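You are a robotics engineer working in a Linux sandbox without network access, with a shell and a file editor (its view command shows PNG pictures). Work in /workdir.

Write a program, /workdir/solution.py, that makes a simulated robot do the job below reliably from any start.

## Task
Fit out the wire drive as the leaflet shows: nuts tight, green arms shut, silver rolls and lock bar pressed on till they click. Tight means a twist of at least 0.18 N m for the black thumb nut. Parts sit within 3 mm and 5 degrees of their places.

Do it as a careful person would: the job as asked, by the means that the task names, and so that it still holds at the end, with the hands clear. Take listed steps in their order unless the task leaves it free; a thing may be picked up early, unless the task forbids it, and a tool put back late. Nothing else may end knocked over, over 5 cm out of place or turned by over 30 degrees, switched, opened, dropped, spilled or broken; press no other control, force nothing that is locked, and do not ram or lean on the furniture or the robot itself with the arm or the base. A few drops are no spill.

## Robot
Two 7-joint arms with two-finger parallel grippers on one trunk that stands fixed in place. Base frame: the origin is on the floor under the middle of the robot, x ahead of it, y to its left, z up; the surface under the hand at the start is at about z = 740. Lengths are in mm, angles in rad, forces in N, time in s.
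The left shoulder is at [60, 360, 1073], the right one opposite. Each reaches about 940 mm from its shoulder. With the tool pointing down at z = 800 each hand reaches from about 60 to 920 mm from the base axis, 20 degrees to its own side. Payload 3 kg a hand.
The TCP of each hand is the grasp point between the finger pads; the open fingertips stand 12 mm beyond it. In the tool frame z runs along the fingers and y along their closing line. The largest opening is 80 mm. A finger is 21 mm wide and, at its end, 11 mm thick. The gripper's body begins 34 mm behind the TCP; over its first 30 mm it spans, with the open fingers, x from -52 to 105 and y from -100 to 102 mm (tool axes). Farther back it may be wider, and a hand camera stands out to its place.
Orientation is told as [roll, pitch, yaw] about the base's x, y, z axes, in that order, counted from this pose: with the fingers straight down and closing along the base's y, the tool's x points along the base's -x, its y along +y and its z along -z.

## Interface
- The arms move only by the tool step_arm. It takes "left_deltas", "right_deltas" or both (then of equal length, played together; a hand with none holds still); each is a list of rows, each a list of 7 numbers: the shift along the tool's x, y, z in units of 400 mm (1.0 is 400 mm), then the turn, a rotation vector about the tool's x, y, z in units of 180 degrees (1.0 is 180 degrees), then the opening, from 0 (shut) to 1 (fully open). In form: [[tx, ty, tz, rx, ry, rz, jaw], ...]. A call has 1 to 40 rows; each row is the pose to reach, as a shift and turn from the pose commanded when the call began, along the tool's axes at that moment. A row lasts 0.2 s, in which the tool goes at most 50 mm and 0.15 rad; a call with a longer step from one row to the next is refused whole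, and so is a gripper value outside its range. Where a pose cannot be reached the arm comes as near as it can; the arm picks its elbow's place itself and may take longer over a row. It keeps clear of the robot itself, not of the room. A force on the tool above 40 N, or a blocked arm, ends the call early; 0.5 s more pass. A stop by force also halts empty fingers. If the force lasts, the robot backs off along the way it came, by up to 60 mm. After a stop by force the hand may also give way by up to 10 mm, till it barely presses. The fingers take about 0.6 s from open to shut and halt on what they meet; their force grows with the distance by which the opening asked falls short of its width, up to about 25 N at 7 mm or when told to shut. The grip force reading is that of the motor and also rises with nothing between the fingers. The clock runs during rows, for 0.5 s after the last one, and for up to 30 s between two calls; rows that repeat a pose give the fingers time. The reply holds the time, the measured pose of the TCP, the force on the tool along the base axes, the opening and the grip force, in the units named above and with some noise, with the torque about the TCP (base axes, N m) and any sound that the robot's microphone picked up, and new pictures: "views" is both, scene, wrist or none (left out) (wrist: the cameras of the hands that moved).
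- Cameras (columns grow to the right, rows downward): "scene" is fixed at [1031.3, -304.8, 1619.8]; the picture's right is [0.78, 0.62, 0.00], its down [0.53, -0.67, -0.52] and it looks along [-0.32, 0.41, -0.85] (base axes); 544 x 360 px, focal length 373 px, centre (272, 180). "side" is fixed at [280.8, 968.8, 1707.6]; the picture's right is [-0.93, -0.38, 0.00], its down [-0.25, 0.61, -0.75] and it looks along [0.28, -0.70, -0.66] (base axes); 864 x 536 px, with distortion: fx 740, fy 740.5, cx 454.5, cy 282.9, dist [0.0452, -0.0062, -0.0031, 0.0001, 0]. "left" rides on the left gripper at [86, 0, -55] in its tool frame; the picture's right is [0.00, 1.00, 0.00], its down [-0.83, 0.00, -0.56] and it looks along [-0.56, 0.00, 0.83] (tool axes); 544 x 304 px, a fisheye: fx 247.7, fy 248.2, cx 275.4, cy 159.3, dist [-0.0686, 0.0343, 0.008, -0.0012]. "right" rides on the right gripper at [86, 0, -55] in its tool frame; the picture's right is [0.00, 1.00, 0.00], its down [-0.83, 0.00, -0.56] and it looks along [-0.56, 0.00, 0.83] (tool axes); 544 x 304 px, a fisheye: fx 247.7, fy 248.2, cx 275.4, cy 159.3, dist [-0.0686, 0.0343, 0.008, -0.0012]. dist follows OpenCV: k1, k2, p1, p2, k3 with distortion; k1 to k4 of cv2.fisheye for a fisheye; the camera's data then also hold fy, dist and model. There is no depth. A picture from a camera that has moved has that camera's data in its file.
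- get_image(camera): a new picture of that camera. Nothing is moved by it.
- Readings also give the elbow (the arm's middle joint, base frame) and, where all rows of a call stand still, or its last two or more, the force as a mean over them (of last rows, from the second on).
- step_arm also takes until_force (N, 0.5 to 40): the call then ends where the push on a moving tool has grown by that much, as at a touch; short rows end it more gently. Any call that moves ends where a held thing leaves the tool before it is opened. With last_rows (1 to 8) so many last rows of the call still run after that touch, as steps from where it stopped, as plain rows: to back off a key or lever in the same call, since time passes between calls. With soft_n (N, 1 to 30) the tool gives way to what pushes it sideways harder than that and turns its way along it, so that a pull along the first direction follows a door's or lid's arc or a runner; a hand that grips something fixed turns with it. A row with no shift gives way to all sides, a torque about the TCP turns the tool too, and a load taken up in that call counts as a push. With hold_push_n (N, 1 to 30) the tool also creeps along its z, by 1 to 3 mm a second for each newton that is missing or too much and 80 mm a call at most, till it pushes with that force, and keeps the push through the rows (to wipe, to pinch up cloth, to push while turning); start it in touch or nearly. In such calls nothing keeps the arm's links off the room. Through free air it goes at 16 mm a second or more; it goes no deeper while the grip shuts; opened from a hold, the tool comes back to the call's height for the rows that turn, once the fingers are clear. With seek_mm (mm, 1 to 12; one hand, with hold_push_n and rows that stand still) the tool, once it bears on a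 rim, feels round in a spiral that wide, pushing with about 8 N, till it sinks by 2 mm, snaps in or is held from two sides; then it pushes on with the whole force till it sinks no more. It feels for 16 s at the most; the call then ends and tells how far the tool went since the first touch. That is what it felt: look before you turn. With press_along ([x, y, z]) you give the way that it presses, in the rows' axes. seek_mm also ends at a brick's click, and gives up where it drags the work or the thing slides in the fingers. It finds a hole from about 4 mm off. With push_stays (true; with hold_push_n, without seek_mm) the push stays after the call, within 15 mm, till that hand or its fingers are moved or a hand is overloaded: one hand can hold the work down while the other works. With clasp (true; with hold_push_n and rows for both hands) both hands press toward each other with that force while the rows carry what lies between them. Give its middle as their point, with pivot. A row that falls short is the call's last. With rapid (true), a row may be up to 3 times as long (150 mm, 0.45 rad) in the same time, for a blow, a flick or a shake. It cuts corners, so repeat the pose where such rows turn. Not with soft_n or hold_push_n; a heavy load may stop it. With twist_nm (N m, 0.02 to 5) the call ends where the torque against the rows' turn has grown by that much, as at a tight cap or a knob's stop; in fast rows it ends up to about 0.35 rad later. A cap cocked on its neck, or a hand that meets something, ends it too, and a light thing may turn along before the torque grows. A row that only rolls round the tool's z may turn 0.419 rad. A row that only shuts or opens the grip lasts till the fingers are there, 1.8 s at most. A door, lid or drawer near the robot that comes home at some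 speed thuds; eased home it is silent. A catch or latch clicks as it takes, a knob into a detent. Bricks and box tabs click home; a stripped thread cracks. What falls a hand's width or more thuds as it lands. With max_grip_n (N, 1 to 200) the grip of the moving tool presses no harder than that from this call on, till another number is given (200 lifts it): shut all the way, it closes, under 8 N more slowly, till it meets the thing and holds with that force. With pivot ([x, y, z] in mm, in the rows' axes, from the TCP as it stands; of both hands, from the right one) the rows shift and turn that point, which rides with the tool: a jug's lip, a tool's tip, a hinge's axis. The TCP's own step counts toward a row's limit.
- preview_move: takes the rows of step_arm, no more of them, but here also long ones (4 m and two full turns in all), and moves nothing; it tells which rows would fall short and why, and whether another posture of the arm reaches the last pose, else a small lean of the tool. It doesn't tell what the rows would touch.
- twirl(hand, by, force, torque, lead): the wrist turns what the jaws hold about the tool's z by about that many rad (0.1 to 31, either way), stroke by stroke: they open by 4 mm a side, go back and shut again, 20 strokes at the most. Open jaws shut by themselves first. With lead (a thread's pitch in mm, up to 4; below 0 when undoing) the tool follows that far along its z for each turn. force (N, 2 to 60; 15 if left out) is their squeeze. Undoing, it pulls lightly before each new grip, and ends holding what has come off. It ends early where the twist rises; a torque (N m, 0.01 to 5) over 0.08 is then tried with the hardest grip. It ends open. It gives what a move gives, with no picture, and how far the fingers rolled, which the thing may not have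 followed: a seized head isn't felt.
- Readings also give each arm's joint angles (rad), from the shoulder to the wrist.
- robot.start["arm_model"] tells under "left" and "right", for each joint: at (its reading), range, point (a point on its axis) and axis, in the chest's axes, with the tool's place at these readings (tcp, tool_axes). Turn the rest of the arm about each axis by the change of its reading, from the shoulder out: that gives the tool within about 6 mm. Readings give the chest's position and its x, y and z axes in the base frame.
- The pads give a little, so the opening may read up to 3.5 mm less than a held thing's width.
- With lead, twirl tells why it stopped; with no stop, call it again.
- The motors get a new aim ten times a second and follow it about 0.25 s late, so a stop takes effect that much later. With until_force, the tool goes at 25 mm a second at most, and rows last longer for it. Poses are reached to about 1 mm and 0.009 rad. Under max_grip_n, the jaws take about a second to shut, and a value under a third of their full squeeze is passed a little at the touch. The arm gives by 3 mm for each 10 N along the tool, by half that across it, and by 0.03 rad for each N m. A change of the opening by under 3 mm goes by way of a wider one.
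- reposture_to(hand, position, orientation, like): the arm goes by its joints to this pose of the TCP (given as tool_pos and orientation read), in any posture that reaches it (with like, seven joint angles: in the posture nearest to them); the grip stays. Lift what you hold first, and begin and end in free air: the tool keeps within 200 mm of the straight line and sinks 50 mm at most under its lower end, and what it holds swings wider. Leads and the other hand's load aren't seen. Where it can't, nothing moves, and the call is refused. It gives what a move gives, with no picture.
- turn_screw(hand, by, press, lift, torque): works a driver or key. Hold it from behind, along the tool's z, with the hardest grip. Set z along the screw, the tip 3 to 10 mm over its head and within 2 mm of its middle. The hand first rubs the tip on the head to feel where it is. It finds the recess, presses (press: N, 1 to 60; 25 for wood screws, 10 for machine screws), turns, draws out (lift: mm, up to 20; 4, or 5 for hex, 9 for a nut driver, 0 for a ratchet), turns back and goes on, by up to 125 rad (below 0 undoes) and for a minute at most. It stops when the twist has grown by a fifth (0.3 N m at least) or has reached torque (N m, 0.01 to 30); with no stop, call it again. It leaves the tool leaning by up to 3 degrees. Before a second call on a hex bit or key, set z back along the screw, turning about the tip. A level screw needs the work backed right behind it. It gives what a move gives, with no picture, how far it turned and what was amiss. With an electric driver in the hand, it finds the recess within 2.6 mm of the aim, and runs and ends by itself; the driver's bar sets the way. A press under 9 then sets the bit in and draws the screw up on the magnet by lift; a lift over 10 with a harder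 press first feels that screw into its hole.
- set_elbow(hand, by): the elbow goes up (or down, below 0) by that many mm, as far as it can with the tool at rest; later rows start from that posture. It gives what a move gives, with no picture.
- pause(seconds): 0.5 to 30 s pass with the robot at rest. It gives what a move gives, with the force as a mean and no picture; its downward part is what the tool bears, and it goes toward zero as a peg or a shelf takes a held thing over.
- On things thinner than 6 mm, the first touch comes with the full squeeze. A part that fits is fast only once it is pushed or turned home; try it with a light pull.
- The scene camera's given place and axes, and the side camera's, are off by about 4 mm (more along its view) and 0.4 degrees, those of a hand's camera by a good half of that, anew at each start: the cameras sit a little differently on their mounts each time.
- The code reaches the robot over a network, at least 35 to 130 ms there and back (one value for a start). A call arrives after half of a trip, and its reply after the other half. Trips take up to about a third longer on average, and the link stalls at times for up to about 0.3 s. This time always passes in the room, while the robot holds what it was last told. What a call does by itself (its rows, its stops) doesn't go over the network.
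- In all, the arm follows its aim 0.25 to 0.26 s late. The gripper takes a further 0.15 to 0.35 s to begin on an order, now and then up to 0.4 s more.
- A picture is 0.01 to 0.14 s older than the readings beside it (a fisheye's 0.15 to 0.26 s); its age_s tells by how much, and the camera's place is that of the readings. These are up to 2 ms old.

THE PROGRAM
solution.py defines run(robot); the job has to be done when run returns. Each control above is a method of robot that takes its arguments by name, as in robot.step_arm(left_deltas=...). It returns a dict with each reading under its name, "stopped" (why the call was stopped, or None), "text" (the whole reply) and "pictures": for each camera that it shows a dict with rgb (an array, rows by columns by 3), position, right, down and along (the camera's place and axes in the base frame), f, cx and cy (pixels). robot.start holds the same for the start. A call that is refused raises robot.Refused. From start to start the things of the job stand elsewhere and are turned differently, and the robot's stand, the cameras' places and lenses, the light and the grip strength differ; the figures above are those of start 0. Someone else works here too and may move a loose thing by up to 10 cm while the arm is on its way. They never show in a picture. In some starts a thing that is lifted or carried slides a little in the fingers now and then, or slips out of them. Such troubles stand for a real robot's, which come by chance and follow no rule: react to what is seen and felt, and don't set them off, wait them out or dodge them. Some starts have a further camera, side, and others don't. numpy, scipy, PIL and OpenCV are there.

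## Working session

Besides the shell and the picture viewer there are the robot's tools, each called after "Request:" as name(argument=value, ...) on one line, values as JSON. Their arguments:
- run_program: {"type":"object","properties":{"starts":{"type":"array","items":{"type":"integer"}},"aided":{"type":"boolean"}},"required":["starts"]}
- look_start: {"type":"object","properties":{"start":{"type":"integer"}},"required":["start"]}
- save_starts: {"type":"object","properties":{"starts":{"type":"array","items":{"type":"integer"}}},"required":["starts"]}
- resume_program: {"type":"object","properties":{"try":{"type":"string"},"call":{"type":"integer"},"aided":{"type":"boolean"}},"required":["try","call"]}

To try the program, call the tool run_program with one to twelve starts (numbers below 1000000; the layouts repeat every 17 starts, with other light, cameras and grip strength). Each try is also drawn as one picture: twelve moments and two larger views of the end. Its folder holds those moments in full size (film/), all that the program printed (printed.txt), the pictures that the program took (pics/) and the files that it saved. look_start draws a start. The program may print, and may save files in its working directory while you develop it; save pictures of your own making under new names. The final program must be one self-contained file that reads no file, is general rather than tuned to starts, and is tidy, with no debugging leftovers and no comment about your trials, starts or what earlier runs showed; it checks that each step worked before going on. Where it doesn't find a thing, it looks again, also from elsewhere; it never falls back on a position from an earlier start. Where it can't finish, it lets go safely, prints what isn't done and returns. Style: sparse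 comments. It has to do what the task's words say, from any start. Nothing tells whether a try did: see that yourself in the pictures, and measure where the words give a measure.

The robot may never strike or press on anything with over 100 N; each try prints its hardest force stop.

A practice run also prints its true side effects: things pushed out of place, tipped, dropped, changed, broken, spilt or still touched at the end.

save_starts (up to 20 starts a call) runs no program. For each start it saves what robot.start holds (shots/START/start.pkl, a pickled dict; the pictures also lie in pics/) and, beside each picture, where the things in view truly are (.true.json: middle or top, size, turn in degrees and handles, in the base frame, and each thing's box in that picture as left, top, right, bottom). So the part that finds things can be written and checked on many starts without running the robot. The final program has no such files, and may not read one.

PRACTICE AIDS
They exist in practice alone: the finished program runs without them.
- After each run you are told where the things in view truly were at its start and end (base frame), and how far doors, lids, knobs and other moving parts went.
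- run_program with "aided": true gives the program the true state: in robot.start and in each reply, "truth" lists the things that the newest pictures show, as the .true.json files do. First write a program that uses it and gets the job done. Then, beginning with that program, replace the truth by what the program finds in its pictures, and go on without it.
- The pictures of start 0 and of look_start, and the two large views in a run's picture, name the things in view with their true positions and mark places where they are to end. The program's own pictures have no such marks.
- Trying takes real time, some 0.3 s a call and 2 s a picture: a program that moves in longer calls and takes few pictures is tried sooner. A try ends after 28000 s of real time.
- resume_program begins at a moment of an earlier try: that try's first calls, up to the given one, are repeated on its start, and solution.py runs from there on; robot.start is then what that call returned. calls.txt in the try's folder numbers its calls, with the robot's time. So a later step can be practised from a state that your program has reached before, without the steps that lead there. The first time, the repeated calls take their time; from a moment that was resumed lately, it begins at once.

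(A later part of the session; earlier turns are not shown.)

Request:
run_program(starts=[34,35,36,37,38,39,40,41,42,43,44,45], aided=true)

```text
start 34: the program ran to its end; ended at 1052 s after 312 calls; force stops 1, the hardest at 45 N; side effects: none; picture: runs/021_start34/film.png
truly, at the start (base frame, mm): gold drive roll middle [670.0, 233.0, 746.0], turned -106.0 degrees; gold drive roll middle [651.0, 325.0, 746.0], turned -126.0 degrees; blue wire guide middle [817.0, 384.0, 757.0], turned -59.0 degrees; yellow wire guide middle [809.0, 328.0, 757.0], turned -64.0 degrees; white wire guide middle [745.0, 261.0, 757.0], turned -56.0 degrees; black thumb nut middle [633.0, 138.0, 752.0], turned -82.0 degrees; silver pressure roll middle [604.0, -101.0, 746.0], turned -110.0 degrees; black thumb nut middle [898.0, 238.0, 752.0], turned -95.0 degrees; silver pressure roll middle [640.0, -203.0, 746.0], turned -99.0 degrees; red lock bar middle [821.0, -116.0, 748.0], turned -112.0 degrees; right pressure arm middle [789.0, -12.0, 787.0], turned to 45.0 degrees (shut 0.0, open 45.0); left pressure arm middle [789.0, 112.0, 787.0], turned to 45.0 degrees (shut 0.0, open 45.0)
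truly, at the end (base frame, mm): gold drive roll middle [695.0, 14.0, 792.0], turned -147.0 degrees; gold drive roll middle [695.0, 86.0, 792.0], turned -151.0 degrees; blue wire guide middle [715.0, 128.0, 797.0], turned -90.0 degrees; yellow wire guide middle [715.0, 50.0, 797.0], turned -90.0 degrees; white wire guide middle [715.0, -28.0, 797.0], turned -90.0 degrees; black thumb nut middle [695.0, 86.0, 810.0], turned -93.0 degrees; silver pressure roll middle [736.0, 86.0, 792.0], turned -99.0 degrees; black thumb nut middle [694.0, 14.0, 810.0], turned -91.0 degrees; silver pressure roll middle [595.0, 15.0, 746.0], turned -19.0 degrees; red lock bar middle [821.0, -116.0, 748.0], turned -112.0 degrees; left pressure arm middle [759.0, 100.0, 787.0], turned to 0.0 degrees (shut 0.0, open 45.0); right pressure arm middle [781.0, -6.0, 787.0], turned to 32.1 degrees (shut 0.0, open 45.0); leaflet middle [1028.0, -37.0, 873.0], turned -88.0 degrees
truly, parts that move: right pressure arm turns from 0 (shut) to 45 (open) degrees: 45 at the start, -0 to 45 on the way, 32.1 at the end; left pressure arm turns from 0 (shut) to 45 (open) degrees: 45 at the start, -0 to 45 on the way, 0 at the end
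!! SLID 248 silver pressure roll off(tool) [-0.4  0.1 -1.1] tilt 21
!! SLID 276 silver pressure roll off(tool) [-0.8 -0.  -1.2] tilt 22
Not finished: the right silver roll would not go on
cpu 65 wall 898 pics 75

start 35: the program ran to its end; ended at 798 s after 223 calls; force stops 0; side effects: none; picture: runs/021_start35/film.png
truly, at the start (base frame, mm): gold drive roll middle [704.0, 237.0, 746.0], turned -71.0 degrees; gold drive roll middle [761.0, 390.0, 746.0], turned -109.0 degrees; blue wire guide middle [821.0, 396.0, 757.0], turned -90.0 degrees; yellow wire guide middle [769.0, 263.0, 757.0], turned -75.0 degrees; white wire guide middle [825.0, 296.0, 757.0], turned -88.0 degrees; black thumb nut middle [841.0, 194.0, 752.0], turned -119.0 degrees; silver pressure roll middle [606.0, -136.0, 746.0], turned -96.0 degrees; black thumb nut middle [770.0, 326.0, 752.0], turned -105.0 degrees; silver pressure roll middle [726.0, -290.0, 746.0], turned -95.0 degrees; red lock bar middle [820.0, -126.0, 748.0], turned -56.0 degrees; right pressure arm middle [789.0, -12.0, 787.0], turned to 45.0 degrees (shut 0.0, open 45.0); left pressure arm middle [789.0, 112.0, 787.0], turned to 45.0 degrees (shut 0.0, open 45.0)
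truly, at the end (base frame, mm): gold drive roll middle [695.0, 14.0, 792.0], turned -101.0 degrees; gold drive roll middle [695.0, 86.0, 792.0], turned -134.0 degrees; blue wire guide middle [715.0, 128.0, 797.0], turned -90.0 degrees; yellow wire guide middle [715.0, 50.0, 797.0], turned -90.0 degrees; white wire guide middle [715.0, -28.0, 797.0], turned -90.0 degrees; black thumb nut middle [694.0, 14.0, 810.0], turned -142.0 degrees; silver pressure roll middle [736.0, 86.0, 792.0], turned -35.0 degrees; black thumb nut middle [694.0, 86.0, 810.0], turned -122.0 degrees; silver pressure roll middle [736.0, 14.0, 792.0], turned -44.0 degrees; red lock bar middle [779.0, 50.0, 812.0], turned -90.0 degrees
truly, parts that move: right pressure arm turns from 0 (shut) to 45 (open) degrees: 45 at the start, -0 to 45 on the way, 0.3 at the end; left pressure arm turns from 0 (shut) to 45 (open) degrees: 45 at the start, -0 to 45 on the way, 0.4 at the end
cpu 56 wall 685 pics 66

start 36: the program ran to its end; ended at 806 s after 216 calls; force stops 0; side effects: none; picture: runs/021_start36/film.png
truly, at the start (base frame, mm): gold drive roll middle [628.0, 269.0, 746.0], turned -79.0 degrees; gold drive roll middle [600.0, 343.0, 746.0], turned -99.0 degrees; blue wire guide middle [839.0, 357.0, 757.0], turned -126.0 degrees; yellow wire guide middle [911.0, 292.0, 757.0], turned -117.0 degrees; white wire guide middle [824.0, 265.0, 757.0], turned -106.0 degrees; black thumb nut middle [743.0, 222.0, 752.0], turned -107.0 degrees; silver pressure roll middle [616.0, -114.0, 746.0], turned -81.0 degrees; black thumb nut middle [760.0, 322.0, 752.0], turned -61.0 degrees; silver pressure roll middle [599.0, -247.0, 746.0], turned -126.0 degrees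; red lock bar middle [681.0, -217.0, 748.0], turned -100.0 degrees; right pressure arm middle [789.0, -12.0, 787.0], turned to 45.0 degrees (shut 0.0, open 45.0)
truly, at the end (base frame, mm): gold drive roll middle [695.0, 86.0, 792.0], turned -104.0 degrees; gold drive roll middle [695.0, 14.0, 792.0], turned -139.0 degrees; blue wire guide middle [715.0, 128.0, 797.0], turned -90.0 degrees; yellow wire guide middle [715.0, 50.0, 797.0], turned -90.0 degrees; white wire guide middle [715.0, -28.0, 797.0], turned -90.0 degrees; black thumb nut middle [694.0, 86.0, 810.0], turned -120.0 degrees; silver pressure roll middle [736.0, 86.0, 792.0], turned 0.0 degrees; black thumb nut middle [695.0, 14.0, 810.0], turned -80.0 degrees; silver pressure roll middle [736.0, 14.0, 792.0], turned -76.0 degrees; red lock bar middle [779.0, 50.0, 812.0], turned -90.0 degrees
truly, parts that move: right pressure arm turns from 0 (shut) to 45 (open) degrees: 45 at the start, -0 to 45 on the way, 0.5 at the end; left pressure arm turns from 0 (shut) to 45 (open) degrees: 45 at the start, -0 to 45 on the way, 0.6 at the end
cpu 54 wall 668 pics 63

start 37: the program ran to its end; ended at 799 s after 212 calls; force stops 0; side effects: none; picture: runs/021_start37/film.png
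truly, at the start (base frame, mm): gold drive roll middle [598.0, 196.0, 746.0], turned -97.0 degrees; gold drive roll middle [696.0, 278.0, 746.0], turned -84.0 degrees; blue wire guide middle [743.0, 387.0, 757.0], turned -75.0 degrees; yellow wire guide middle [732.0, 337.0, 757.0], turned -76.0 degrees; white wire guide middle [798.0, 214.0, 757.0], turned -79.0 degrees; black thumb nut middle [774.0, 269.0, 752.0], turned -116.0 degrees; silver pressure roll middle [617.0, -60.0, 746.0], turned -85.0 degrees; black thumb nut middle [790.0, 369.0, 752.0], turned -78.0 degrees; silver pressure roll middle [666.0, -125.0, 746.0], turned -84.0 degrees; red lock bar middle [725.0, -235.0, 748.0], turned -108.0 degrees; right pressure arm middle [789.0, -12.0, 787.0], turned to 45.0 degrees (shut 0.0, open 45.0); left pressure arm middle [789.0, 112.0, 787.0], turned to 45.0 degrees (shut 0.0, open 45.0)
truly, at the end (base frame, mm): gold drive roll middle [695.0, 14.0, 792.0], turned -137.0 degrees; gold drive roll middle [695.0, 86.0, 792.0], turned -109.0 degrees; blue wire guide middle [715.0, 128.0, 797.0], turned -90.0 degrees; yellow wire guide middle [715.0, 50.0, 797.0], turned -90.0 degrees; white wire guide middle [715.0, -28.0, 797.0], turned -90.0 degrees; black thumb nut middle [695.0, 14.0, 810.0], turned -131.0 degrees; silver pressure roll middle [736.0, 14.0, 792.0], turned -85.0 degrees; black thumb nut middle [694.0, 86.0, 810.0], turned -90.0 degrees; silver pressure roll middle [736.0, 86.0, 792.0], turned -3.0 degrees; red lock bar middle [779.0, 50.0, 812.0], turned -90.0 degrees
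truly, parts that move: right pressure arm turns from 0 (shut) to 45 (open) degrees: 45 at the start, -0 to 45 on the way, 0.1 at the end; left pressure arm turns from 0 (shut) to 45 (open) degrees: 45 at the start, -0 to 45 on the way, 0.5 at the end
cpu 52 wall 674 pics 57

start 38: the program ran to its end; ended at 969 s after 274 calls; force stops 0; side effects: none; picture: runs/021_start38/film.png
truly, at the start (base frame, mm): gold drive roll middle [616.0, 126.0, 746.0], turned -84.0 degrees; gold drive roll middle [649.0, 345.0, 746.0], turned -68.0 degrees; blue wire guide middle [738.0, 427.0, 757.0], turned -66.0 degrees; yellow wire guide middle [785.0, 269.0, 757.0], turned -66.0 degrees; white wire guide middle [845.0, 225.0, 757.0], turned -101.0 degrees; black thumb nut middle [671.0, 236.0, 752.0], turned -74.0 degrees; silver pressure roll middle [615.0, -148.0, 746.0], turned -81.0 degrees; black thumb nut middle [729.0, 332.0, 752.0], turned -117.0 degrees; silver pressure roll middle [698.0, -265.0, 746.0], turned -103.0 degrees; red lock bar middle [797.0, -130.0, 748.0], turned -123.0 degrees; right pressure arm middle [789.0, -12.0, 787.0], turned to 45.0 degrees (shut 0.0, open 45.0); left pressure arm middle [789.0, 112.0, 787.0], turned to 45.0 degrees (shut 0.0, open 45.0)
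truly, at the end (base frame, mm): gold drive roll middle [695.0, 14.0, 792.0], turned -164.0 degrees; gold drive roll middle [695.0, 86.0, 792.0], turned -93.0 degrees; blue wire guide middle [715.0, 128.0, 797.0], turned -90.0 degrees; yellow wire guide middle [715.0, 50.0, 797.0], turned -90.0 degrees; white wire guide middle [715.0, -28.0, 797.0], turned -90.0 degrees; black thumb nut middle [695.0, 86.0, 810.0], turned -83.0 degrees; silver pressure roll middle [736.0, 86.0, 792.0], turned -31.0 degrees; black thumb nut middle [695.0, 14.0, 810.0], turned -134.0 degrees; silver pressure roll middle [596.0, 15.0, 746.0], turned -35.0 degrees; red lock bar middle [797.0, -130.0, 748.0], turned -123.0 degrees; left pressure arm middle [759.0, 100.0, 787.0], turned to 0.0 degrees (shut 0.0, open 45.0); right pressure arm middle [782.0, -7.0, 787.0], turned to 33.3 degrees (shut 0.0, open 45.0)
truly, parts that move: right pressure arm turns from 0 (shut) to 45 (open) degrees: 45 at the start, -0 to 45 on the way, 33.3 at the end; left pressure arm turns from 0 (shut) to 45 (open) degrees: 45 at the start, -0 to 45 on the way, 0 at the end
!! SLID 213 silver pressure roll off(tool) [-0.3  0.3 -0.6] tilt 15
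!! SLID 221 silver pressure roll off(tool) [-0.6 -0.1  2.6] tilt 0
!! SLID 244 silver pressure roll off(tool) [-0.5 -0.4  0.8] tilt 12
Not finished: the right silver roll would not go on
cpu 56 wall 793 pics 66

start 39: the program ran to its end; ended at 879 s after 239 calls; force stops 0; side effects: none; picture: runs/021_start39/film.png
truly, at the start (base frame, mm): gold drive roll middle [685.0, 271.0, 746.0], turned -79.0 degrees; gold drive roll middle [643.0, 338.0, 746.0], turned -64.0 degrees; blue wire guide middle [800.0, 310.0, 757.0], turned -121.0 degrees; yellow wire guide middle [837.0, 324.0, 757.0], turned -86.0 degrees; white wire guide middle [848.0, 261.0, 757.0], turned -114.0 degrees; black thumb nut middle [782.0, 223.0, 752.0], turned -80.0 degrees; silver pressure roll middle [722.0, -154.0, 746.0], turned -73.0 degrees; black thumb nut middle [864.0, 200.0, 752.0], turned -92.0 degrees; silver pressure roll middle [622.0, -231.0, 746.0], turned -77.0 degrees; red lock bar middle [834.0, -212.0, 748.0], turned -77.0 degrees; right pressure arm middle [789.0, -12.0, 787.0], turned to 45.0 degrees (shut 0.0, open 45.0); left pressure arm middle [789.0, 112.0, 787.0], turned to 45.0 degrees (shut 0.0, open 45.0)
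truly, at the end (base frame, mm): gold drive roll middle [695.0, 86.0, 792.0], turned -104.0 degrees; gold drive roll middle [695.0, 14.0, 792.0], turned -104.0 degrees; blue wire guide middle [715.0, 128.0, 797.0], turned -90.0 degrees; yellow wire guide middle [715.0, 50.0, 797.0], turned -90.0 degrees; white wire guide middle [715.0, -28.0, 797.0], turned -90.0 degrees; black thumb nut middle [694.0, 86.0, 810.0], turned -103.0 degrees; silver pressure roll middle [736.0, 86.0, 792.0], turned -12.0 degrees; black thumb nut middle [694.0, 14.0, 810.0], turned -95.0 degrees; silver pressure roll middle [736.0, 14.0, 792.0], turned -26.0 degrees; red lock bar middle [779.0, 50.0, 812.0], turned -90.0 degrees
truly, parts that move: right pressure arm turns from 0 (shut) to 45 (open) degrees: 45 at the start, -0 to 45 on the way, 0.6 at the end; left pressure arm turns from 0 (shut) to 45 (open) degrees: 45 at the start, -0 to 45 on the way, 0.5 at the end
!! SLID 221 red lock bar off(tool) [ 2.1 -0.3  8.2] tilt 3
cpu 58 wall 732 pics 69

start 40: the program ran to its end; ended at 833 s after 236 calls; force stops 0; side effects: none; picture: runs/021_start40/film.png
truly, at the start (base frame, mm): gold drive roll middle [619.0, 236.0, 746.0], turned -54.0 degrees; gold drive roll middle [713.0, 237.0, 746.0], turned -92.0 degrees; blue wire guide middle [861.0, 351.0, 757.0], turned -120.0 degrees; yellow wire guide middle [776.0, 220.0, 757.0], turned -117.0 degrees; white wire guide middle [839.0, 267.0, 757.0], turned -115.0 degrees; black thumb nut middle [777.0, 271.0, 752.0], turned -115.0 degrees; silver pressure roll middle [623.0, -98.0, 746.0], turned -61.0 degrees; black thumb nut middle [656.0, 316.0, 752.0], turned -117.0 degrees; silver pressure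 roll middle [604.0, -204.0, 746.0], turned -126.0 degrees; red lock bar middle [755.0, -162.0, 748.0], turned -103.0 degrees; right pressure arm middle [789.0, -12.0, 787.0], turned to 45.0 degrees (shut 0.0, open 45.0); left pressure arm middle [789.0, 112.0, 787.0], turned to 45.0 degrees (shut 0.0, open 45.0)
truly, at the end (base frame, mm): gold drive roll middle [695.0, 86.0, 792.0], turned -79.0 degrees; gold drive roll middle [695.0, 14.0, 792.0], turned 131.0 degrees; blue wire guide middle [715.0, 128.0, 797.0], turned -90.0 degrees; yellow wire guide middle [715.0, 50.0, 797.0], turned -90.0 degrees; white wire guide middle [715.0, -28.0, 797.0], turned -90.0 degrees; black thumb nut middle [694.0, 86.0, 810.0], turned -131.0 degrees; silver pressure roll middle [736.0, 14.0, 792.0], turned -174.0 degrees; black thumb nut middle [695.0, 14.0, 810.0], turned -130.0 degrees; silver pressure roll middle [736.0, 86.0, 792.0], turned -76.0 degrees; red lock bar middle [779.0, 50.0, 812.0], turned -90.0 degrees
truly, parts that move: right pressure arm turns from 0 (shut) to 45 (open) degrees: 45 at the start, -0 to 45 on the way, 0.3 at the end; left pressure arm turns from 0 (shut) to 45 (open) degrees: 45 at the start, -0 to 45 on the way, 0.2 at the end
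!! SLID 34 gold drive roll off(tool) [-0.7 -0.6  4.9] tilt 0
!! SLID 56 gold drive roll off(tool) [-0.  -0.1  5.4] tilt 1
cpu 50 wall 658 pics 65

start 41: the program ran to its end; ended at 943 s after 280 calls; force stops 0; side effects: none; picture: runs/021_start41/film.png
truly, at the start (base frame, mm): gold drive roll middle [678.0, 222.0, 746.0], turned -71.0 degrees; gold drive roll middle [589.0, 282.0, 746.0], turned -71.0 degrees; blue wire guide middle [719.0, 400.0, 757.0], turned -76.0 degrees; yellow wire guide middle [822.0, 298.0, 757.0], turned -117.0 degrees; white wire guide middle [747.0, 248.0, 757.0], turned -83.0 degrees; black thumb nut middle [799.0, 230.0, 752.0], turned -90.0 degrees; silver pressure roll middle [597.0, -152.0, 746.0], turned -60.0 degrees; black thumb nut middle [792.0, 364.0, 752.0], turned -122.0 degrees; silver pressure roll middle [687.0, -237.0, 746.0], turned -85.0 degrees; red lock bar middle [907.0, -193.0, 748.0], turned -118.0 degrees; right pressure arm middle [789.0, -12.0, 787.0], turned to 45.0 degrees (shut 0.0, open 45.0); left pressure arm middle [789.0, 112.0, 787.0], turned to 45.0 degrees (shut 0.0, open 45.0)
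truly, at the end (base frame, mm): gold drive roll middle [694.0, 14.0, 792.0], turned -101.0 degrees; gold drive roll middle [694.0, 86.0, 792.0], turned -96.0 degrees; blue wire guide middle [715.0, 128.0, 797.0], turned -90.0 degrees; yellow wire guide middle [715.0, 50.0, 797.0], turned -90.0 degrees; white wire guide middle [715.0, -28.0, 797.0], turned -90.0 degrees; black thumb nut middle [695.0, 14.0, 810.0], turned -108.0 degrees; silver pressure roll middle [736.0, 86.0, 792.0], turned -10.0 degrees; black thumb nut middle [694.0, 86.0, 810.0], turned -134.0 degrees; silver pressure roll middle [595.0, 15.0, 746.0], turned -27.0 degrees; red lock bar middle [907.0, -193.0, 748.0], turned -118.0 degrees; left pressure arm middle [759.0, 100.0, 787.0], turned to 0.7 degrees (shut 0.0, open 45.0); right pressure arm middle [782.0, -7.0, 787.0], turned to 34.0 degrees (shut 0.0, open 45.0); leaflet middle [1031.0, 87.0, 873.0], turned -99.0 degrees
truly, parts that move: right pressure arm turns from 0 (shut) to 45 (open) degrees: 45 at the start, -0 to 45 on the way, 34 at the end; left pressure arm turns from 0 (shut) to 45 (open) degrees: 45 at the start, -0 to 45 on the way, 0.7 at the end
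!! SLID 222 silver pressure roll off(tool) [-2.1 -0.1 -0.8] tilt 12
!! SLID 250 silver pressure roll off(tool) [-0.2 -0.3 -1.2] tilt 15
!! SLID 277 silver pressure roll off(tool) [ 0.4 -0.2 -0.9] tilt 5
Not finished: the right silver roll would not go on
cpu 50 wall 790 pics 64

start 42: the program ran to its end; ended at 939 s after 270 calls; force stops 4, the hardest at 44 N; side effects: none; picture: runs/021_start42/film.png
truly, at the start (base frame, mm): gold drive roll middle [659.0, 261.0, 746.0], turned -65.0 degrees; gold drive roll middle [680.0, 333.0, 746.0], turned -96.0 degrees; blue wire guide middle [853.0, 382.0, 757.0], turned -101.0 degrees; yellow wire guide middle [790.0, 369.0, 757.0], turned -123.0 degrees; white wire guide middle [830.0, 233.0, 757.0], turned -93.0 degrees; black thumb nut middle [764.0, 222.0, 752.0], turned -102.0 degrees; silver pressure roll middle [589.0, -116.0, 746.0], turned -100.0 degrees; black thumb nut middle [744.0, 294.0, 752.0], turned -78.0 degrees; silver pressure roll middle [671.0, -192.0, 746.0], turned -129.0 degrees; red lock bar middle [814.0, -181.0, 748.0], turned -90.0 degrees; right pressure arm middle [789.0, -12.0, 787.0], turned to 45.0 degrees (shut 0.0, open 45.0); left pressure arm middle [789.0, 112.0, 787.0], turned to 45.0 degrees (shut 0.0, open 45.0)
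truly, at the end (base frame, mm): gold drive roll middle [695.0, 86.0, 792.0], turned -90.0 degrees; gold drive roll middle [695.0, 14.0, 792.0], turned -135.0 degrees; blue wire guide middle [715.0, 128.0, 797.0], turned -90.0 degrees; yellow wire guide middle [715.0, 50.0, 797.0], turned -90.0 degrees; white wire guide middle [715.0, -28.0, 797.0], turned -90.0 degrees; black thumb nut middle [694.0, 14.0, 810.0], turned -112.0 degrees; silver pressure roll middle [594.0, 75.0, 746.0], turned -80.0 degrees; black thumb nut middle [695.0, 86.0, 810.0], turned -93.0 degrees; silver pressure roll middle [671.0, -192.0, 746.0], turned -129.0 degrees; red lock bar middle [814.0, -181.0, 748.0], turned -90.0 degrees; left pressure arm middle [762.0, 100.0, 787.0], turned to 4.7 degrees (shut 0.0, open 45.0); right pressure arm middle [759.0, 0.0, 787.0], turned to -0.0 degrees (shut 0.0, open 45.0); leaflet middle [980.0, 33.0, 873.0], turned -87.0 degrees
truly, parts that move: right pressure arm turns from 0 (shut) to 45 (open) degrees: 45 at the start, -0 to 45 on the way, -0 at the end; left pressure arm turns from 0 (shut) to 45 (open) degrees: 45 at the start, -0 to 45 on the way, 4.7 at the end
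!! SLID 237 silver pressure roll off(tool) [ 1.7 -0.5  0.5] tilt 4
Not finished: the left silver roll would not go on
cpu 53 wall 769 pics 60

start 43: the program ran to its end; ended at 965 s after 286 calls; force stops 5, the hardest at 45 N; side effects: none; picture: runs/021_start43/film.png
truly, at the start (base frame, mm): gold drive roll middle [617.0, 179.0, 746.0], turned -91.0 degrees; gold drive roll middle [703.0, 376.0, 746.0], turned -78.0 degrees; blue wire guide middle [794.0, 360.0, 757.0], turned -90.0 degrees; yellow wire guide middle [784.0, 241.0, 757.0], turned -100.0 degrees; white wire guide middle [861.0, 286.0, 757.0], turned -85.0 degrees; black thumb nut middle [817.0, 185.0, 752.0], turned -72.0 degrees; silver pressure roll middle [688.0, -129.0, 746.0], turned -80.0 degrees; black thumb nut middle [674.0, 295.0, 752.0], turned -115.0 degrees; silver pressure roll middle [633.0, -246.0, 746.0], turned -111.0 degrees; red lock bar middle [883.0, -206.0, 748.0], turned -56.0 degrees; right pressure arm middle [789.0, -12.0, 787.0], turned to 45.0 degrees (shut 0.0, open 45.0); left pressure arm middle [789.0, 112.0, 787.0], turned to 45.0 degrees (shut 0.0, open 45.0)
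truly, at the end (base frame, mm): gold drive roll middle [695.0, 86.0, 792.0], turned -115.0 degrees; gold drive roll middle [694.0, 14.0, 792.0], turned -139.0 degrees; blue wire guide middle [715.0, 128.0, 797.0], turned -90.0 degrees; yellow wire guide middle [715.0, 50.0, 797.0], turned -90.0 degrees; white wire guide middle [715.0, -28.0, 797.0], turned -90.0 degrees; black thumb nut middle [694.0, 14.0, 810.0], turned -86.0 degrees; silver pressure roll middle [595.0, 91.0, 746.0], turned 8.0 degrees; black thumb nut middle [694.0, 86.0, 810.0], turned -129.0 degrees; silver pressure roll middle [633.0, -246.0, 746.0], turned -111.0 degrees; red lock bar middle [883.0, -206.0, 748.0], turned -56.0 degrees; right pressure arm middle [759.0, 0.0, 787.0], turned to -0.0 degrees (shut 0.0, open 45.0); left pressure arm middle [784.0, 108.0, 787.0], turned to 36.7 degrees (shut 0.0, open 45.0)
truly, parts that move: right pressure arm turns from 0 (shut) to 45 (open) degrees: 45 at the start, -0 to 45 on the way, -0 at the end; left pressure arm turns from 0 (shut) to 45 (open) degrees: 45 at the start, -0 to 45 on the way, 36.7 at the end
!! SLID 253 silver pressure roll off(tool) [ 0.5 -0.4 -0.5] tilt 16
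!! SLID 283 silver pressure roll off(tool) [0.  0.3 1.9] tilt 10
Not finished: the left silver roll would not go on
cpu 55 wall 793 pics 66

start 44: the program ran to its end; ended at 206 s after 58 calls; force stops 0; side effects: none; picture: runs/021_start44/film.png
truly, at the start (base frame, mm): gold drive roll middle [703.0, 258.0, 746.0], turned -112.0 degrees; gold drive roll middle [670.0, 341.0, 746.0], turned -106.0 degrees; blue wire guide middle [813.0, 400.0, 757.0], turned -121.0 degrees; yellow wire guide middle [734.0, 332.0, 757.0], turned -98.0 degrees; white wire guide middle [849.0, 279.0, 757.0], turned -96.0 degrees; black thumb nut middle [803.0, 263.0, 752.0], turned -92.0 degrees; silver pressure roll middle [622.0, -128.0, 746.0], turned -60.0 degrees; black thumb nut middle [803.0, 347.0, 752.0], turned -69.0 degrees; silver pressure roll middle [661.0, -279.0, 746.0], turned -111.0 degrees; red lock bar middle [898.0, -193.0, 748.0], turned -80.0 degrees; right pressure arm middle [789.0, -12.0, 787.0], turned to 45.0 degrees (shut 0.0, open 45.0); left pressure arm middle [789.0, 112.0, 787.0], turned to 45.0 degrees (shut 0.0, open 45.0)
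truly, at the end (base frame, mm): gold drive roll middle [700.0, 209.0, 746.0], turned -115.0 degrees; gold drive roll middle [695.0, 86.0, 792.0], turned -131.0 degrees; blue wire guide middle [813.0, 400.0, 757.0], turned -121.0 degrees; yellow wire guide middle [734.0, 332.0, 757.0], turned -98.0 degrees; white wire guide middle [849.0, 279.0, 757.0], turned -96.0 degrees; black thumb nut middle [803.0, 263.0, 752.0], turned -92.0 degrees; silver pressure roll middle [622.0, -128.0, 746.0], turned -60.0 degrees; black thumb nut middle [803.0, 347.0, 752.0], turned -69.0 degrees; silver pressure roll middle [661.0, -279.0, 746.0], turned -111.0 degrees; red lock bar middle [898.0, -193.0, 748.0], turned -80.0 degrees; left pressure arm middle [789.0, 112.0, 787.0], turned to 45.0 degrees (shut 0.0, open 45.0); right pressure arm middle [789.0, -12.0, 787.0], turned to 45.0 degrees (shut 0.0, open 45.0); leaflet middle [987.0, 88.0, 873.0], turned -89.0 degrees
truly, parts that move: right pressure arm turns from 0 (shut) to 45 (open) degrees: 45 at the start, 45 to 45 on the way, 45 at the end; left pressure arm turns from 0 (shut) to 45 (open) degrees: 45 at the start, 45 to 45 on the way, 45 at the end
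!! EVENT 20 fit>fit>insert>go>travel>move [694.  88. 834.] stopped in row 13 (left hand): the held thing left the tool; the comma [('gold drive roll', [700.0, 209.0, 746.0], -115.0, 0), ('gold drive roll', [670.0, 341.0, 746.0], -106.0, 0)]
Not finished: no gold roll was found within reach
cpu 56 wall 280 pics 35

start 45: the program ran to its end; ended at 862 s after 239 calls; force stops 0; side effects: none; picture: runs/021_start45/film.png
truly, at the start (base frame, mm): gold drive roll middle [594.0, 221.0, 746.0], turned -53.0 degrees; gold drive roll middle [646.0, 376.0, 746.0], turned -57.0 degrees; blue wire guide middle [724.0, 355.0, 757.0], turned -56.0 degrees; yellow wire guide middle [775.0, 234.0, 757.0], turned -57.0 degrees; white wire guide middle [768.0, 301.0, 757.0], turned -88.0 degrees; black thumb nut middle [674.0, 265.0, 752.0], turned -56.0 degrees; silver pressure roll middle [652.0, -146.0, 746.0], turned -100.0 degrees; black thumb nut middle [837.0, 198.0, 752.0], turned -63.0 degrees; silver pressure roll middle [651.0, -229.0, 746.0], turned -120.0 degrees; red lock bar middle [790.0, -231.0, 748.0], turned -93.0 degrees; right pressure arm middle [789.0, -12.0, 787.0], turned to 45.0 degrees (shut 0.0, open 45.0)
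truly, at the end (base frame, mm): gold drive roll middle [695.0, 86.0, 792.0], turned -78.0 degrees; gold drive roll middle [695.0, 14.0, 792.0], turned -98.0 degrees; blue wire guide middle [715.0, 128.0, 797.0], turned -90.0 degrees; yellow wire guide middle [715.0, 50.0, 797.0], turned -90.0 degrees; white wire guide middle [715.0, -28.0, 797.0], turned -90.0 degrees; black thumb nut middle [694.0, 86.0, 810.0], turned -69.0 degrees; silver pressure roll middle [736.0, 86.0, 792.0], turned -50.0 degrees; black thumb nut middle [694.0, 14.0, 810.0], turned -79.0 degrees; silver pressure roll middle [736.0, 14.0, 792.0], turned -76.0 degrees; red lock bar middle [779.0, 50.0, 812.0], turned -89.0 degrees
truly, parts that move: right pressure arm turns from 0 (shut) to 45 (open) degrees: 45 at the start, -0 to 45 on the way, 0.7 at the end; left pressure arm turns from 0 (shut) to 45 (open) degrees: 45 at the start, -0 to 45 on the way, 0.2 at the end
!! SLID 195 silver pressure roll off(tool) [-2.1 -0.1 -0.4] tilt 14
cpu 50 wall 711 pics 64
```

```bash
cd /workdir && cat > lg.sh <<'EOF'
#!/bin/sh
# lg.sh rundir from to
sed -n "/^#$2 /,/^#$3 /p" runs/$1/log.txt | sed -e 's/fit>fit>//' -e "s/; the commanded.*\['/ ['/" -e "s/; the comm[a-z ]*//" -e 's/stopped in row \([0-9]*\) (left hand):/@\1/' -e 's/the force on the tool changed by as much as was asked/touch/' -e 's/>travel>move//' -e "s/'//g" | cut -c1-${4:-200}
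EOF
chmod +x lg.sh; grep -n "FIT.*silver" -A1 runs/021_start3[48]/log.txt runs/021_start4[123]/log.txt | grep "#" | cut -c1-50; grep -E "silver.*(HELD|SLID)|(HELD|SLID).*silver|DEPTH.*silver" runs/021_*/log.txt | cut -c10-120
```

```text
runs/021_start34/log.txt-213-#161 692 l fit>fit>fe
runs/021_start34/log.txt-232-#176 719 l fit>fit>fe
runs/021_start38/log.txt-184-#138 629 l fit>fit>fe
runs/021_start38/log.txt-200-#150 655 l fit>fit>fe
runs/021_start41/log.txt-187-#142 621 l fit>fit>fe
runs/021_start41/log.txt-206-#157 648 l fit>fit>fe
runs/021_start42/log.txt-197-#150 672 l fit>fit>fe
runs/021_start43/log.txt-214-#163 685 l fit>fit>fe
start34/log.txt:   HELD silver pressure roll off(tool) [-0.3 -0.2 -0.1] tilt 0
start34/log.txt:   DEPTH left silver roll [-0.1 -0.3  0.3] True
start34/log.txt:   HELD silver pressure roll off(tool) [ 1.1 -0.5 -0.6] tilt 0
start34/log.txt:   HELD silver pressure roll off(tool) [ 0.  -0.4 -0.2] tilt 0
start34/log.txt:   DEPTH right silver roll [ 5.2  2.1 12. ] False
start34/log.txt:   DEPTH right silver roll [-0.   5.4 13.1] False
start34/log.txt:   HELD silver pressure roll off(tool) [-0.7  0.3 -0.4] tilt 0
start34/log.txt:   HELD silver pressure roll off(tool) [-0.1 -0.2 -0.2] tilt 0
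start34/log.txt:   DEPTH right silver roll [8.1 3.8 6. ] False
start34/log.txt:   DEPTH right silver roll [-1.3 -0.3  7.2] False
start34/log.txt:!! SLID 248 silver pressure roll off(tool) [-0.4  0.1 -1.1] tilt 21
start34/log.txt:   HELD silver pressure roll off(tool) [-0.3 -0.3 -0.6] tilt 0
start34/log.txt:   DEPTH right silver roll [ 6.8 -0.7  7.7] False
start34/log.txt:   DEPTH right silver roll [1.4 4.9 9.8] False
start34/log.txt:!! SLID 276 silver pressure roll off(tool) [-0.8 -0.  -1.2] tilt 22
start34/log.txt:   HELD silver pressure roll off(tool) [ 0.7 -0.3 -0.5] tilt 0
start34/log.txt:   DEPTH right silver roll [8.5 0.3 8.6] False
start34/log.txt:   DEPTH right silver roll [ 8.1 -1.4  9.2] False
start34/log.txt:   HELD silver pressure roll off(tool) [ 0.2  0.3 -0.7] tilt 1
start35/log.txt:   HELD silver pressure roll off(tool) [ 0.7  0.2 -1.3] tilt 0
start35/log.txt:   DEPTH left silver roll [ 1.1 -0.5 -0.1] True
start35/log.txt:   HELD silver pressure roll off(tool) [-0.8 -0.2  0. ] tilt 0
start35/log.txt:   HELD silver pressure roll off(tool) [ 0.7  0.1 -0.6] tilt 0
start35/log.txt:   DEPTH right silver roll [1.  0.1 0.1] True
start36/log.txt:   HELD silver pressure roll off(tool) [ 0.4 -0.2 -0.3] tilt 0
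start36/log.txt:   DEPTH left silver roll [ 1.1 -0.5  0. ] True
start36/log.txt:   HELD silver pressure roll off(tool) [ 0.7 -0.2 -0.8] tilt 0
start36/log.txt:   HELD silver pressure roll off(tool) [ 0.1  0.1 -0.6] tilt 0
start36/log.txt:   DEPTH right silver roll [1.2 0.6 0.4] True
start37/log.txt:   HELD silver pressure roll off(tool) [ 0.2 -0.  -0.8] tilt 0
start37/log.txt:   DEPTH left silver roll [ 1.2 -0.9 -0.3] True
start37/log.txt:   HELD silver pressure roll off(tool) [-0.5  0.2 -0.5] tilt 0
start37/log.txt:   DEPTH right silver roll [-0.3  0.1 -0. ] False
start37/log.txt:   DEPTH right silver roll [-0.2  0.3  0.3] True
start38/log.txt:   HELD silver pressure roll off(tool) [ 1.   0.4 -0.9] tilt 0
start38/log.txt:   DEPTH left silver roll [ 0.5 -0.1  0.3] True
start38/log.txt:   HELD silver pressure roll off(tool) [-0.   0.  -0.7] tilt 0
start38/log.txt:   HELD silver pressure roll off(tool) [-0.   0.4 -1. ] tilt 0
start38/log.txt:   DEPTH right silver roll [1.8 0.7 6.7] False
start38/log.txt:   DEPTH right silver roll [0.1 0.8 9.1] False
start38/log.txt:   HELD silver pressure roll off(tool) [-0.6  0.1 -0.7] tilt 2
start38/log.txt:   HELD silver pressure roll off(tool) [ 0.1  0.  -0.7] tilt 0
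start38/log.txt:   DEPTH right silver roll [7.4 3.6 1.3] False
start38/log.txt:   DEPTH right silver roll [ 4.1 -2.1  9.5] False
start38/log.txt:!! SLID 213 silver pressure roll off(tool) [-0.3  0.3 -0.6] tilt 15
start38/log.txt:!! SLID 221 silver pressure roll off(tool) [-0.6 -0.1  2.6] tilt 0
start38/log.txt:   DEPTH right silver roll [8.6 0.6 0.1] False
start38/log.txt:   DEPTH right silver roll [ 8.  -2.3  9.3] False
start38/log.txt:!! SLID 244 silver pressure roll off(tool) [-0.5 -0.4  0.8] tilt 12
start38/log.txt:   HELD silver pressure roll off(tool) [-0.2 -0.2 -0.3] tilt 0
start38/log.txt:   DEPTH right silver roll [ 8.2 -0.4  9.5] False
start38/log.txt:   DEPTH right silver roll [ 3.6 -3.9  1. ] False
start38/log.txt:   HELD silver pressure roll off(tool) [ 0.1  0.4 -0.8] tilt 1
start39/log.txt:   HELD silver pressure roll off(tool) [ 0.8 -0.2 -0.4] tilt 0
start39/log.txt:   HELD silver pressure roll off(tool) [-0.4  0.3 -0.6] tilt 1
start39/log.txt:   DEPTH left silver roll [ 0.1 -0.4  0. ] True
start39/log.txt:   HELD silver pressure roll off(tool) [ 0.3 -0.2 -1. ] tilt 0
start39/log.txt:   HELD silver pressure roll off(tool) [-0.6  0.4 -0.4] tilt 1
start39/log.txt:   DEPTH right silver roll [ 1.   0.6 -0.1] True
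start40/log.txt:   HELD silver pressure roll off(tool) [ 0.3 -0.1 -0.8] tilt 0
start40/log.txt:   DEPTH left silver roll [ 0.4 -0.1  0.2] True
start40/log.txt:   HELD silver pressure roll off(tool) [0.6 0.4 0.7] tilt 0
start40/log.txt:   DEPTH right silver roll [0.5 0.5 1.4] True
start41/log.txt:   HELD silver pressure roll off(tool) [ 0.1 -0.1 -0.2] tilt 0
start41/log.txt:   DEPTH left silver roll [ 0.6 -0.7  0.2] True
start41/log.txt:   HELD silver pressure roll off(tool) [-0.   0.2 -0.7] tilt 0
start41/log.txt:   HELD silver pressure roll off(tool) [ 0.4  0.4 -0.5] tilt 0
start41/log.txt:   DEPTH right silver roll [1.8 1.1 6.2] False
start41/log.txt:   DEPTH right silver roll [0.4 0.5 9. ] False
start41/log.txt:   HELD silver pressure roll off(tool) [ 0.7 -0.  -0.6] tilt 1
start41/log.txt:   HELD silver pressure roll off(tool) [-0.2  0.1 -0.5] tilt 0
start41/log.txt:   DEPTH right silver roll [10.1  4.   7.9] False
start41/log.txt:   DEPTH right silver roll [-0.4 -0.1  9.5] False
start41/log.txt:!! SLID 222 silver pressure roll off(tool) [-2.1 -0.1 -0.8] tilt 12
start41/log.txt:   HELD silver pressure roll off(tool) [ 0.2 -0.4 -0.7] tilt 0
start41/log.txt:   DEPTH right silver roll [ 6.9 -4.   7.9] False
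start41/log.txt:   DEPTH right silver roll [1.6 1.8 9.4] False
start41/log.txt:!! SLID 250 silver pressure roll off(tool) [-0.2 -0.3 -1.2] tilt 15
start41/log.txt:   HELD silver pressure roll off(tool) [ 0.4  0.2 -1. ] tilt 0
start41/log.txt:   DEPTH right silver roll [1.6 2.9 8.4] False
start41/log.txt:   DEPTH right silver roll [10.6 -4.6 -1.1] False
start41/log.txt:!! SLID 277 silver pressure roll off(tool) [ 0.4 -0.2 -0.9] tilt 5
start42/log.txt:   HELD silver pressure roll off(tool) [ 1.1 -0.1  1.2] tilt 0
start42/log.txt:   DEPTH left silver roll [ 3.1 -1.   7.8] False
start42/log.txt:   DEPTH left silver roll [ 3.5 -0.9  7.4] False
start42/log.txt:   HELD silver pressure roll off(tool) [1.2 0.1 0.8] tilt 1
start42/log.txt:   HELD silver pressure roll off(tool) [0.8 0.4 0.9] tilt 0
start42/log.txt:   DEPTH left silver roll [ 3.6 -1.1  8.1] False
start42/log.txt:   DEPTH left silver roll [ 3.9 -0.4  6.8] False
start42/log.txt:   HELD silver pressure roll off(tool) [ 0.6 -0.3  1.1] tilt 2
start42/log.txt:   HELD silver pressure roll off(tool) [ 1.  -0.5  0.4] tilt 0
start42/log.txt:   DEPTH left silver roll [ 5.5 -0.9  7.4] False
start42/log.txt:   DEPTH left silver roll [3.4 0.1 4.1] False
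start42/log.txt:!! SLID 237 silver pressure roll off(tool) [ 1.7 -0.5  0.5] tilt 4
start42/log.txt:   HELD silver pressure roll off(tool) [0.6 0.3 1.1] tilt 1
start42/log.txt:   DEPTH left silver roll [ 3.5 -0.3  4.4] False
start42/log.txt:   DEPTH left silver roll [ 5.3 -1.7  6.9] False
start42/log.txt:   HELD silver pressure roll off(tool) [ 0.1 -0.4  0.3] tilt 0
start43/log.txt:   HELD silver pressure roll off(tool) [-0.   0.4  1.9] tilt 0
start43/log.txt:   DEPTH left silver roll [ 2.2  1.9 22.4] False
start43/log.txt:   DEPTH left silver roll [ 1.3  0.4 10.3] False
start43/log.txt:   HELD silver pressure roll off(tool) [-0.2 -0.4  2. ] tilt 1
start43/log.txt:   HELD silver pressure roll off(tool) [0.7 0.1 2. ] tilt 0
start43/log.txt:   DEPTH left silver roll [ 3.1 -0.   5. ] False
start43/log.txt:   DEPTH left silver roll [ 8.7 -2.7  7. ] False
start43/log.txt:   HELD silver pressure roll off(tool) [ 0.3 -0.2  1.3] tilt 0
start43/log.txt:   HELD silver pressure roll off(tool) [ 1.1 -0.2  1.9] tilt 0
start43/log.txt:   DEPTH left silver roll [-0.2 -0.9  6.8] False
start43/log.txt:   DEPTH left silver roll [ 6.7 -4.4 -2.5] False
start43/log.txt:!! SLID 253 silver pressure roll off(tool) [ 0.5 -0.4 -0.5] tilt 16
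start43/log.txt:   HELD silver pressure roll off(tool) [-0.  -0.4  2.4] tilt 0
start43/log.txt:   DEPTH left silver roll [ 5.7 -5.8 -2.7] False
start43/log.txt:   DEPTH left silver roll [ 9.1  3.9 -2.8] False
start43/log.txt:!! SLID 283 silver pressure roll off(tool) [0.  0.3 1.9] tilt 10
start45/log.txt:   HELD silver pressure roll off(tool) [-0.3 -0.2 -0.5] tilt 1
start45/log.txt:   DEPTH left silver roll [ 0.5 -0.2  0.2] True
start45/log.txt:   HELD silver pressure roll off(tool) [ 0.8  0.4 -0.5] tilt 0
start45/log.txt:   HELD silver pressure roll off(tool) [-0.2 -0.6 -0.9] tilt 0
start45/log.txt:   DEPTH right silver roll [-0.2  1.   6.1] False
start45/log.txt:   DEPTH right silver roll [-1.9  1.7  8.5] False
start45/log.txt:!! SLID 195 silver pressure roll off(tool) [-2.1 -0.1 -0.4] tilt 14
start45/log.txt:   HELD silver pressure roll off(tool) [-0.1  0.5 -0.5] tilt 0
start45/log.txt:   DEPTH right silver roll [1.5 0.3 0.3] True
```

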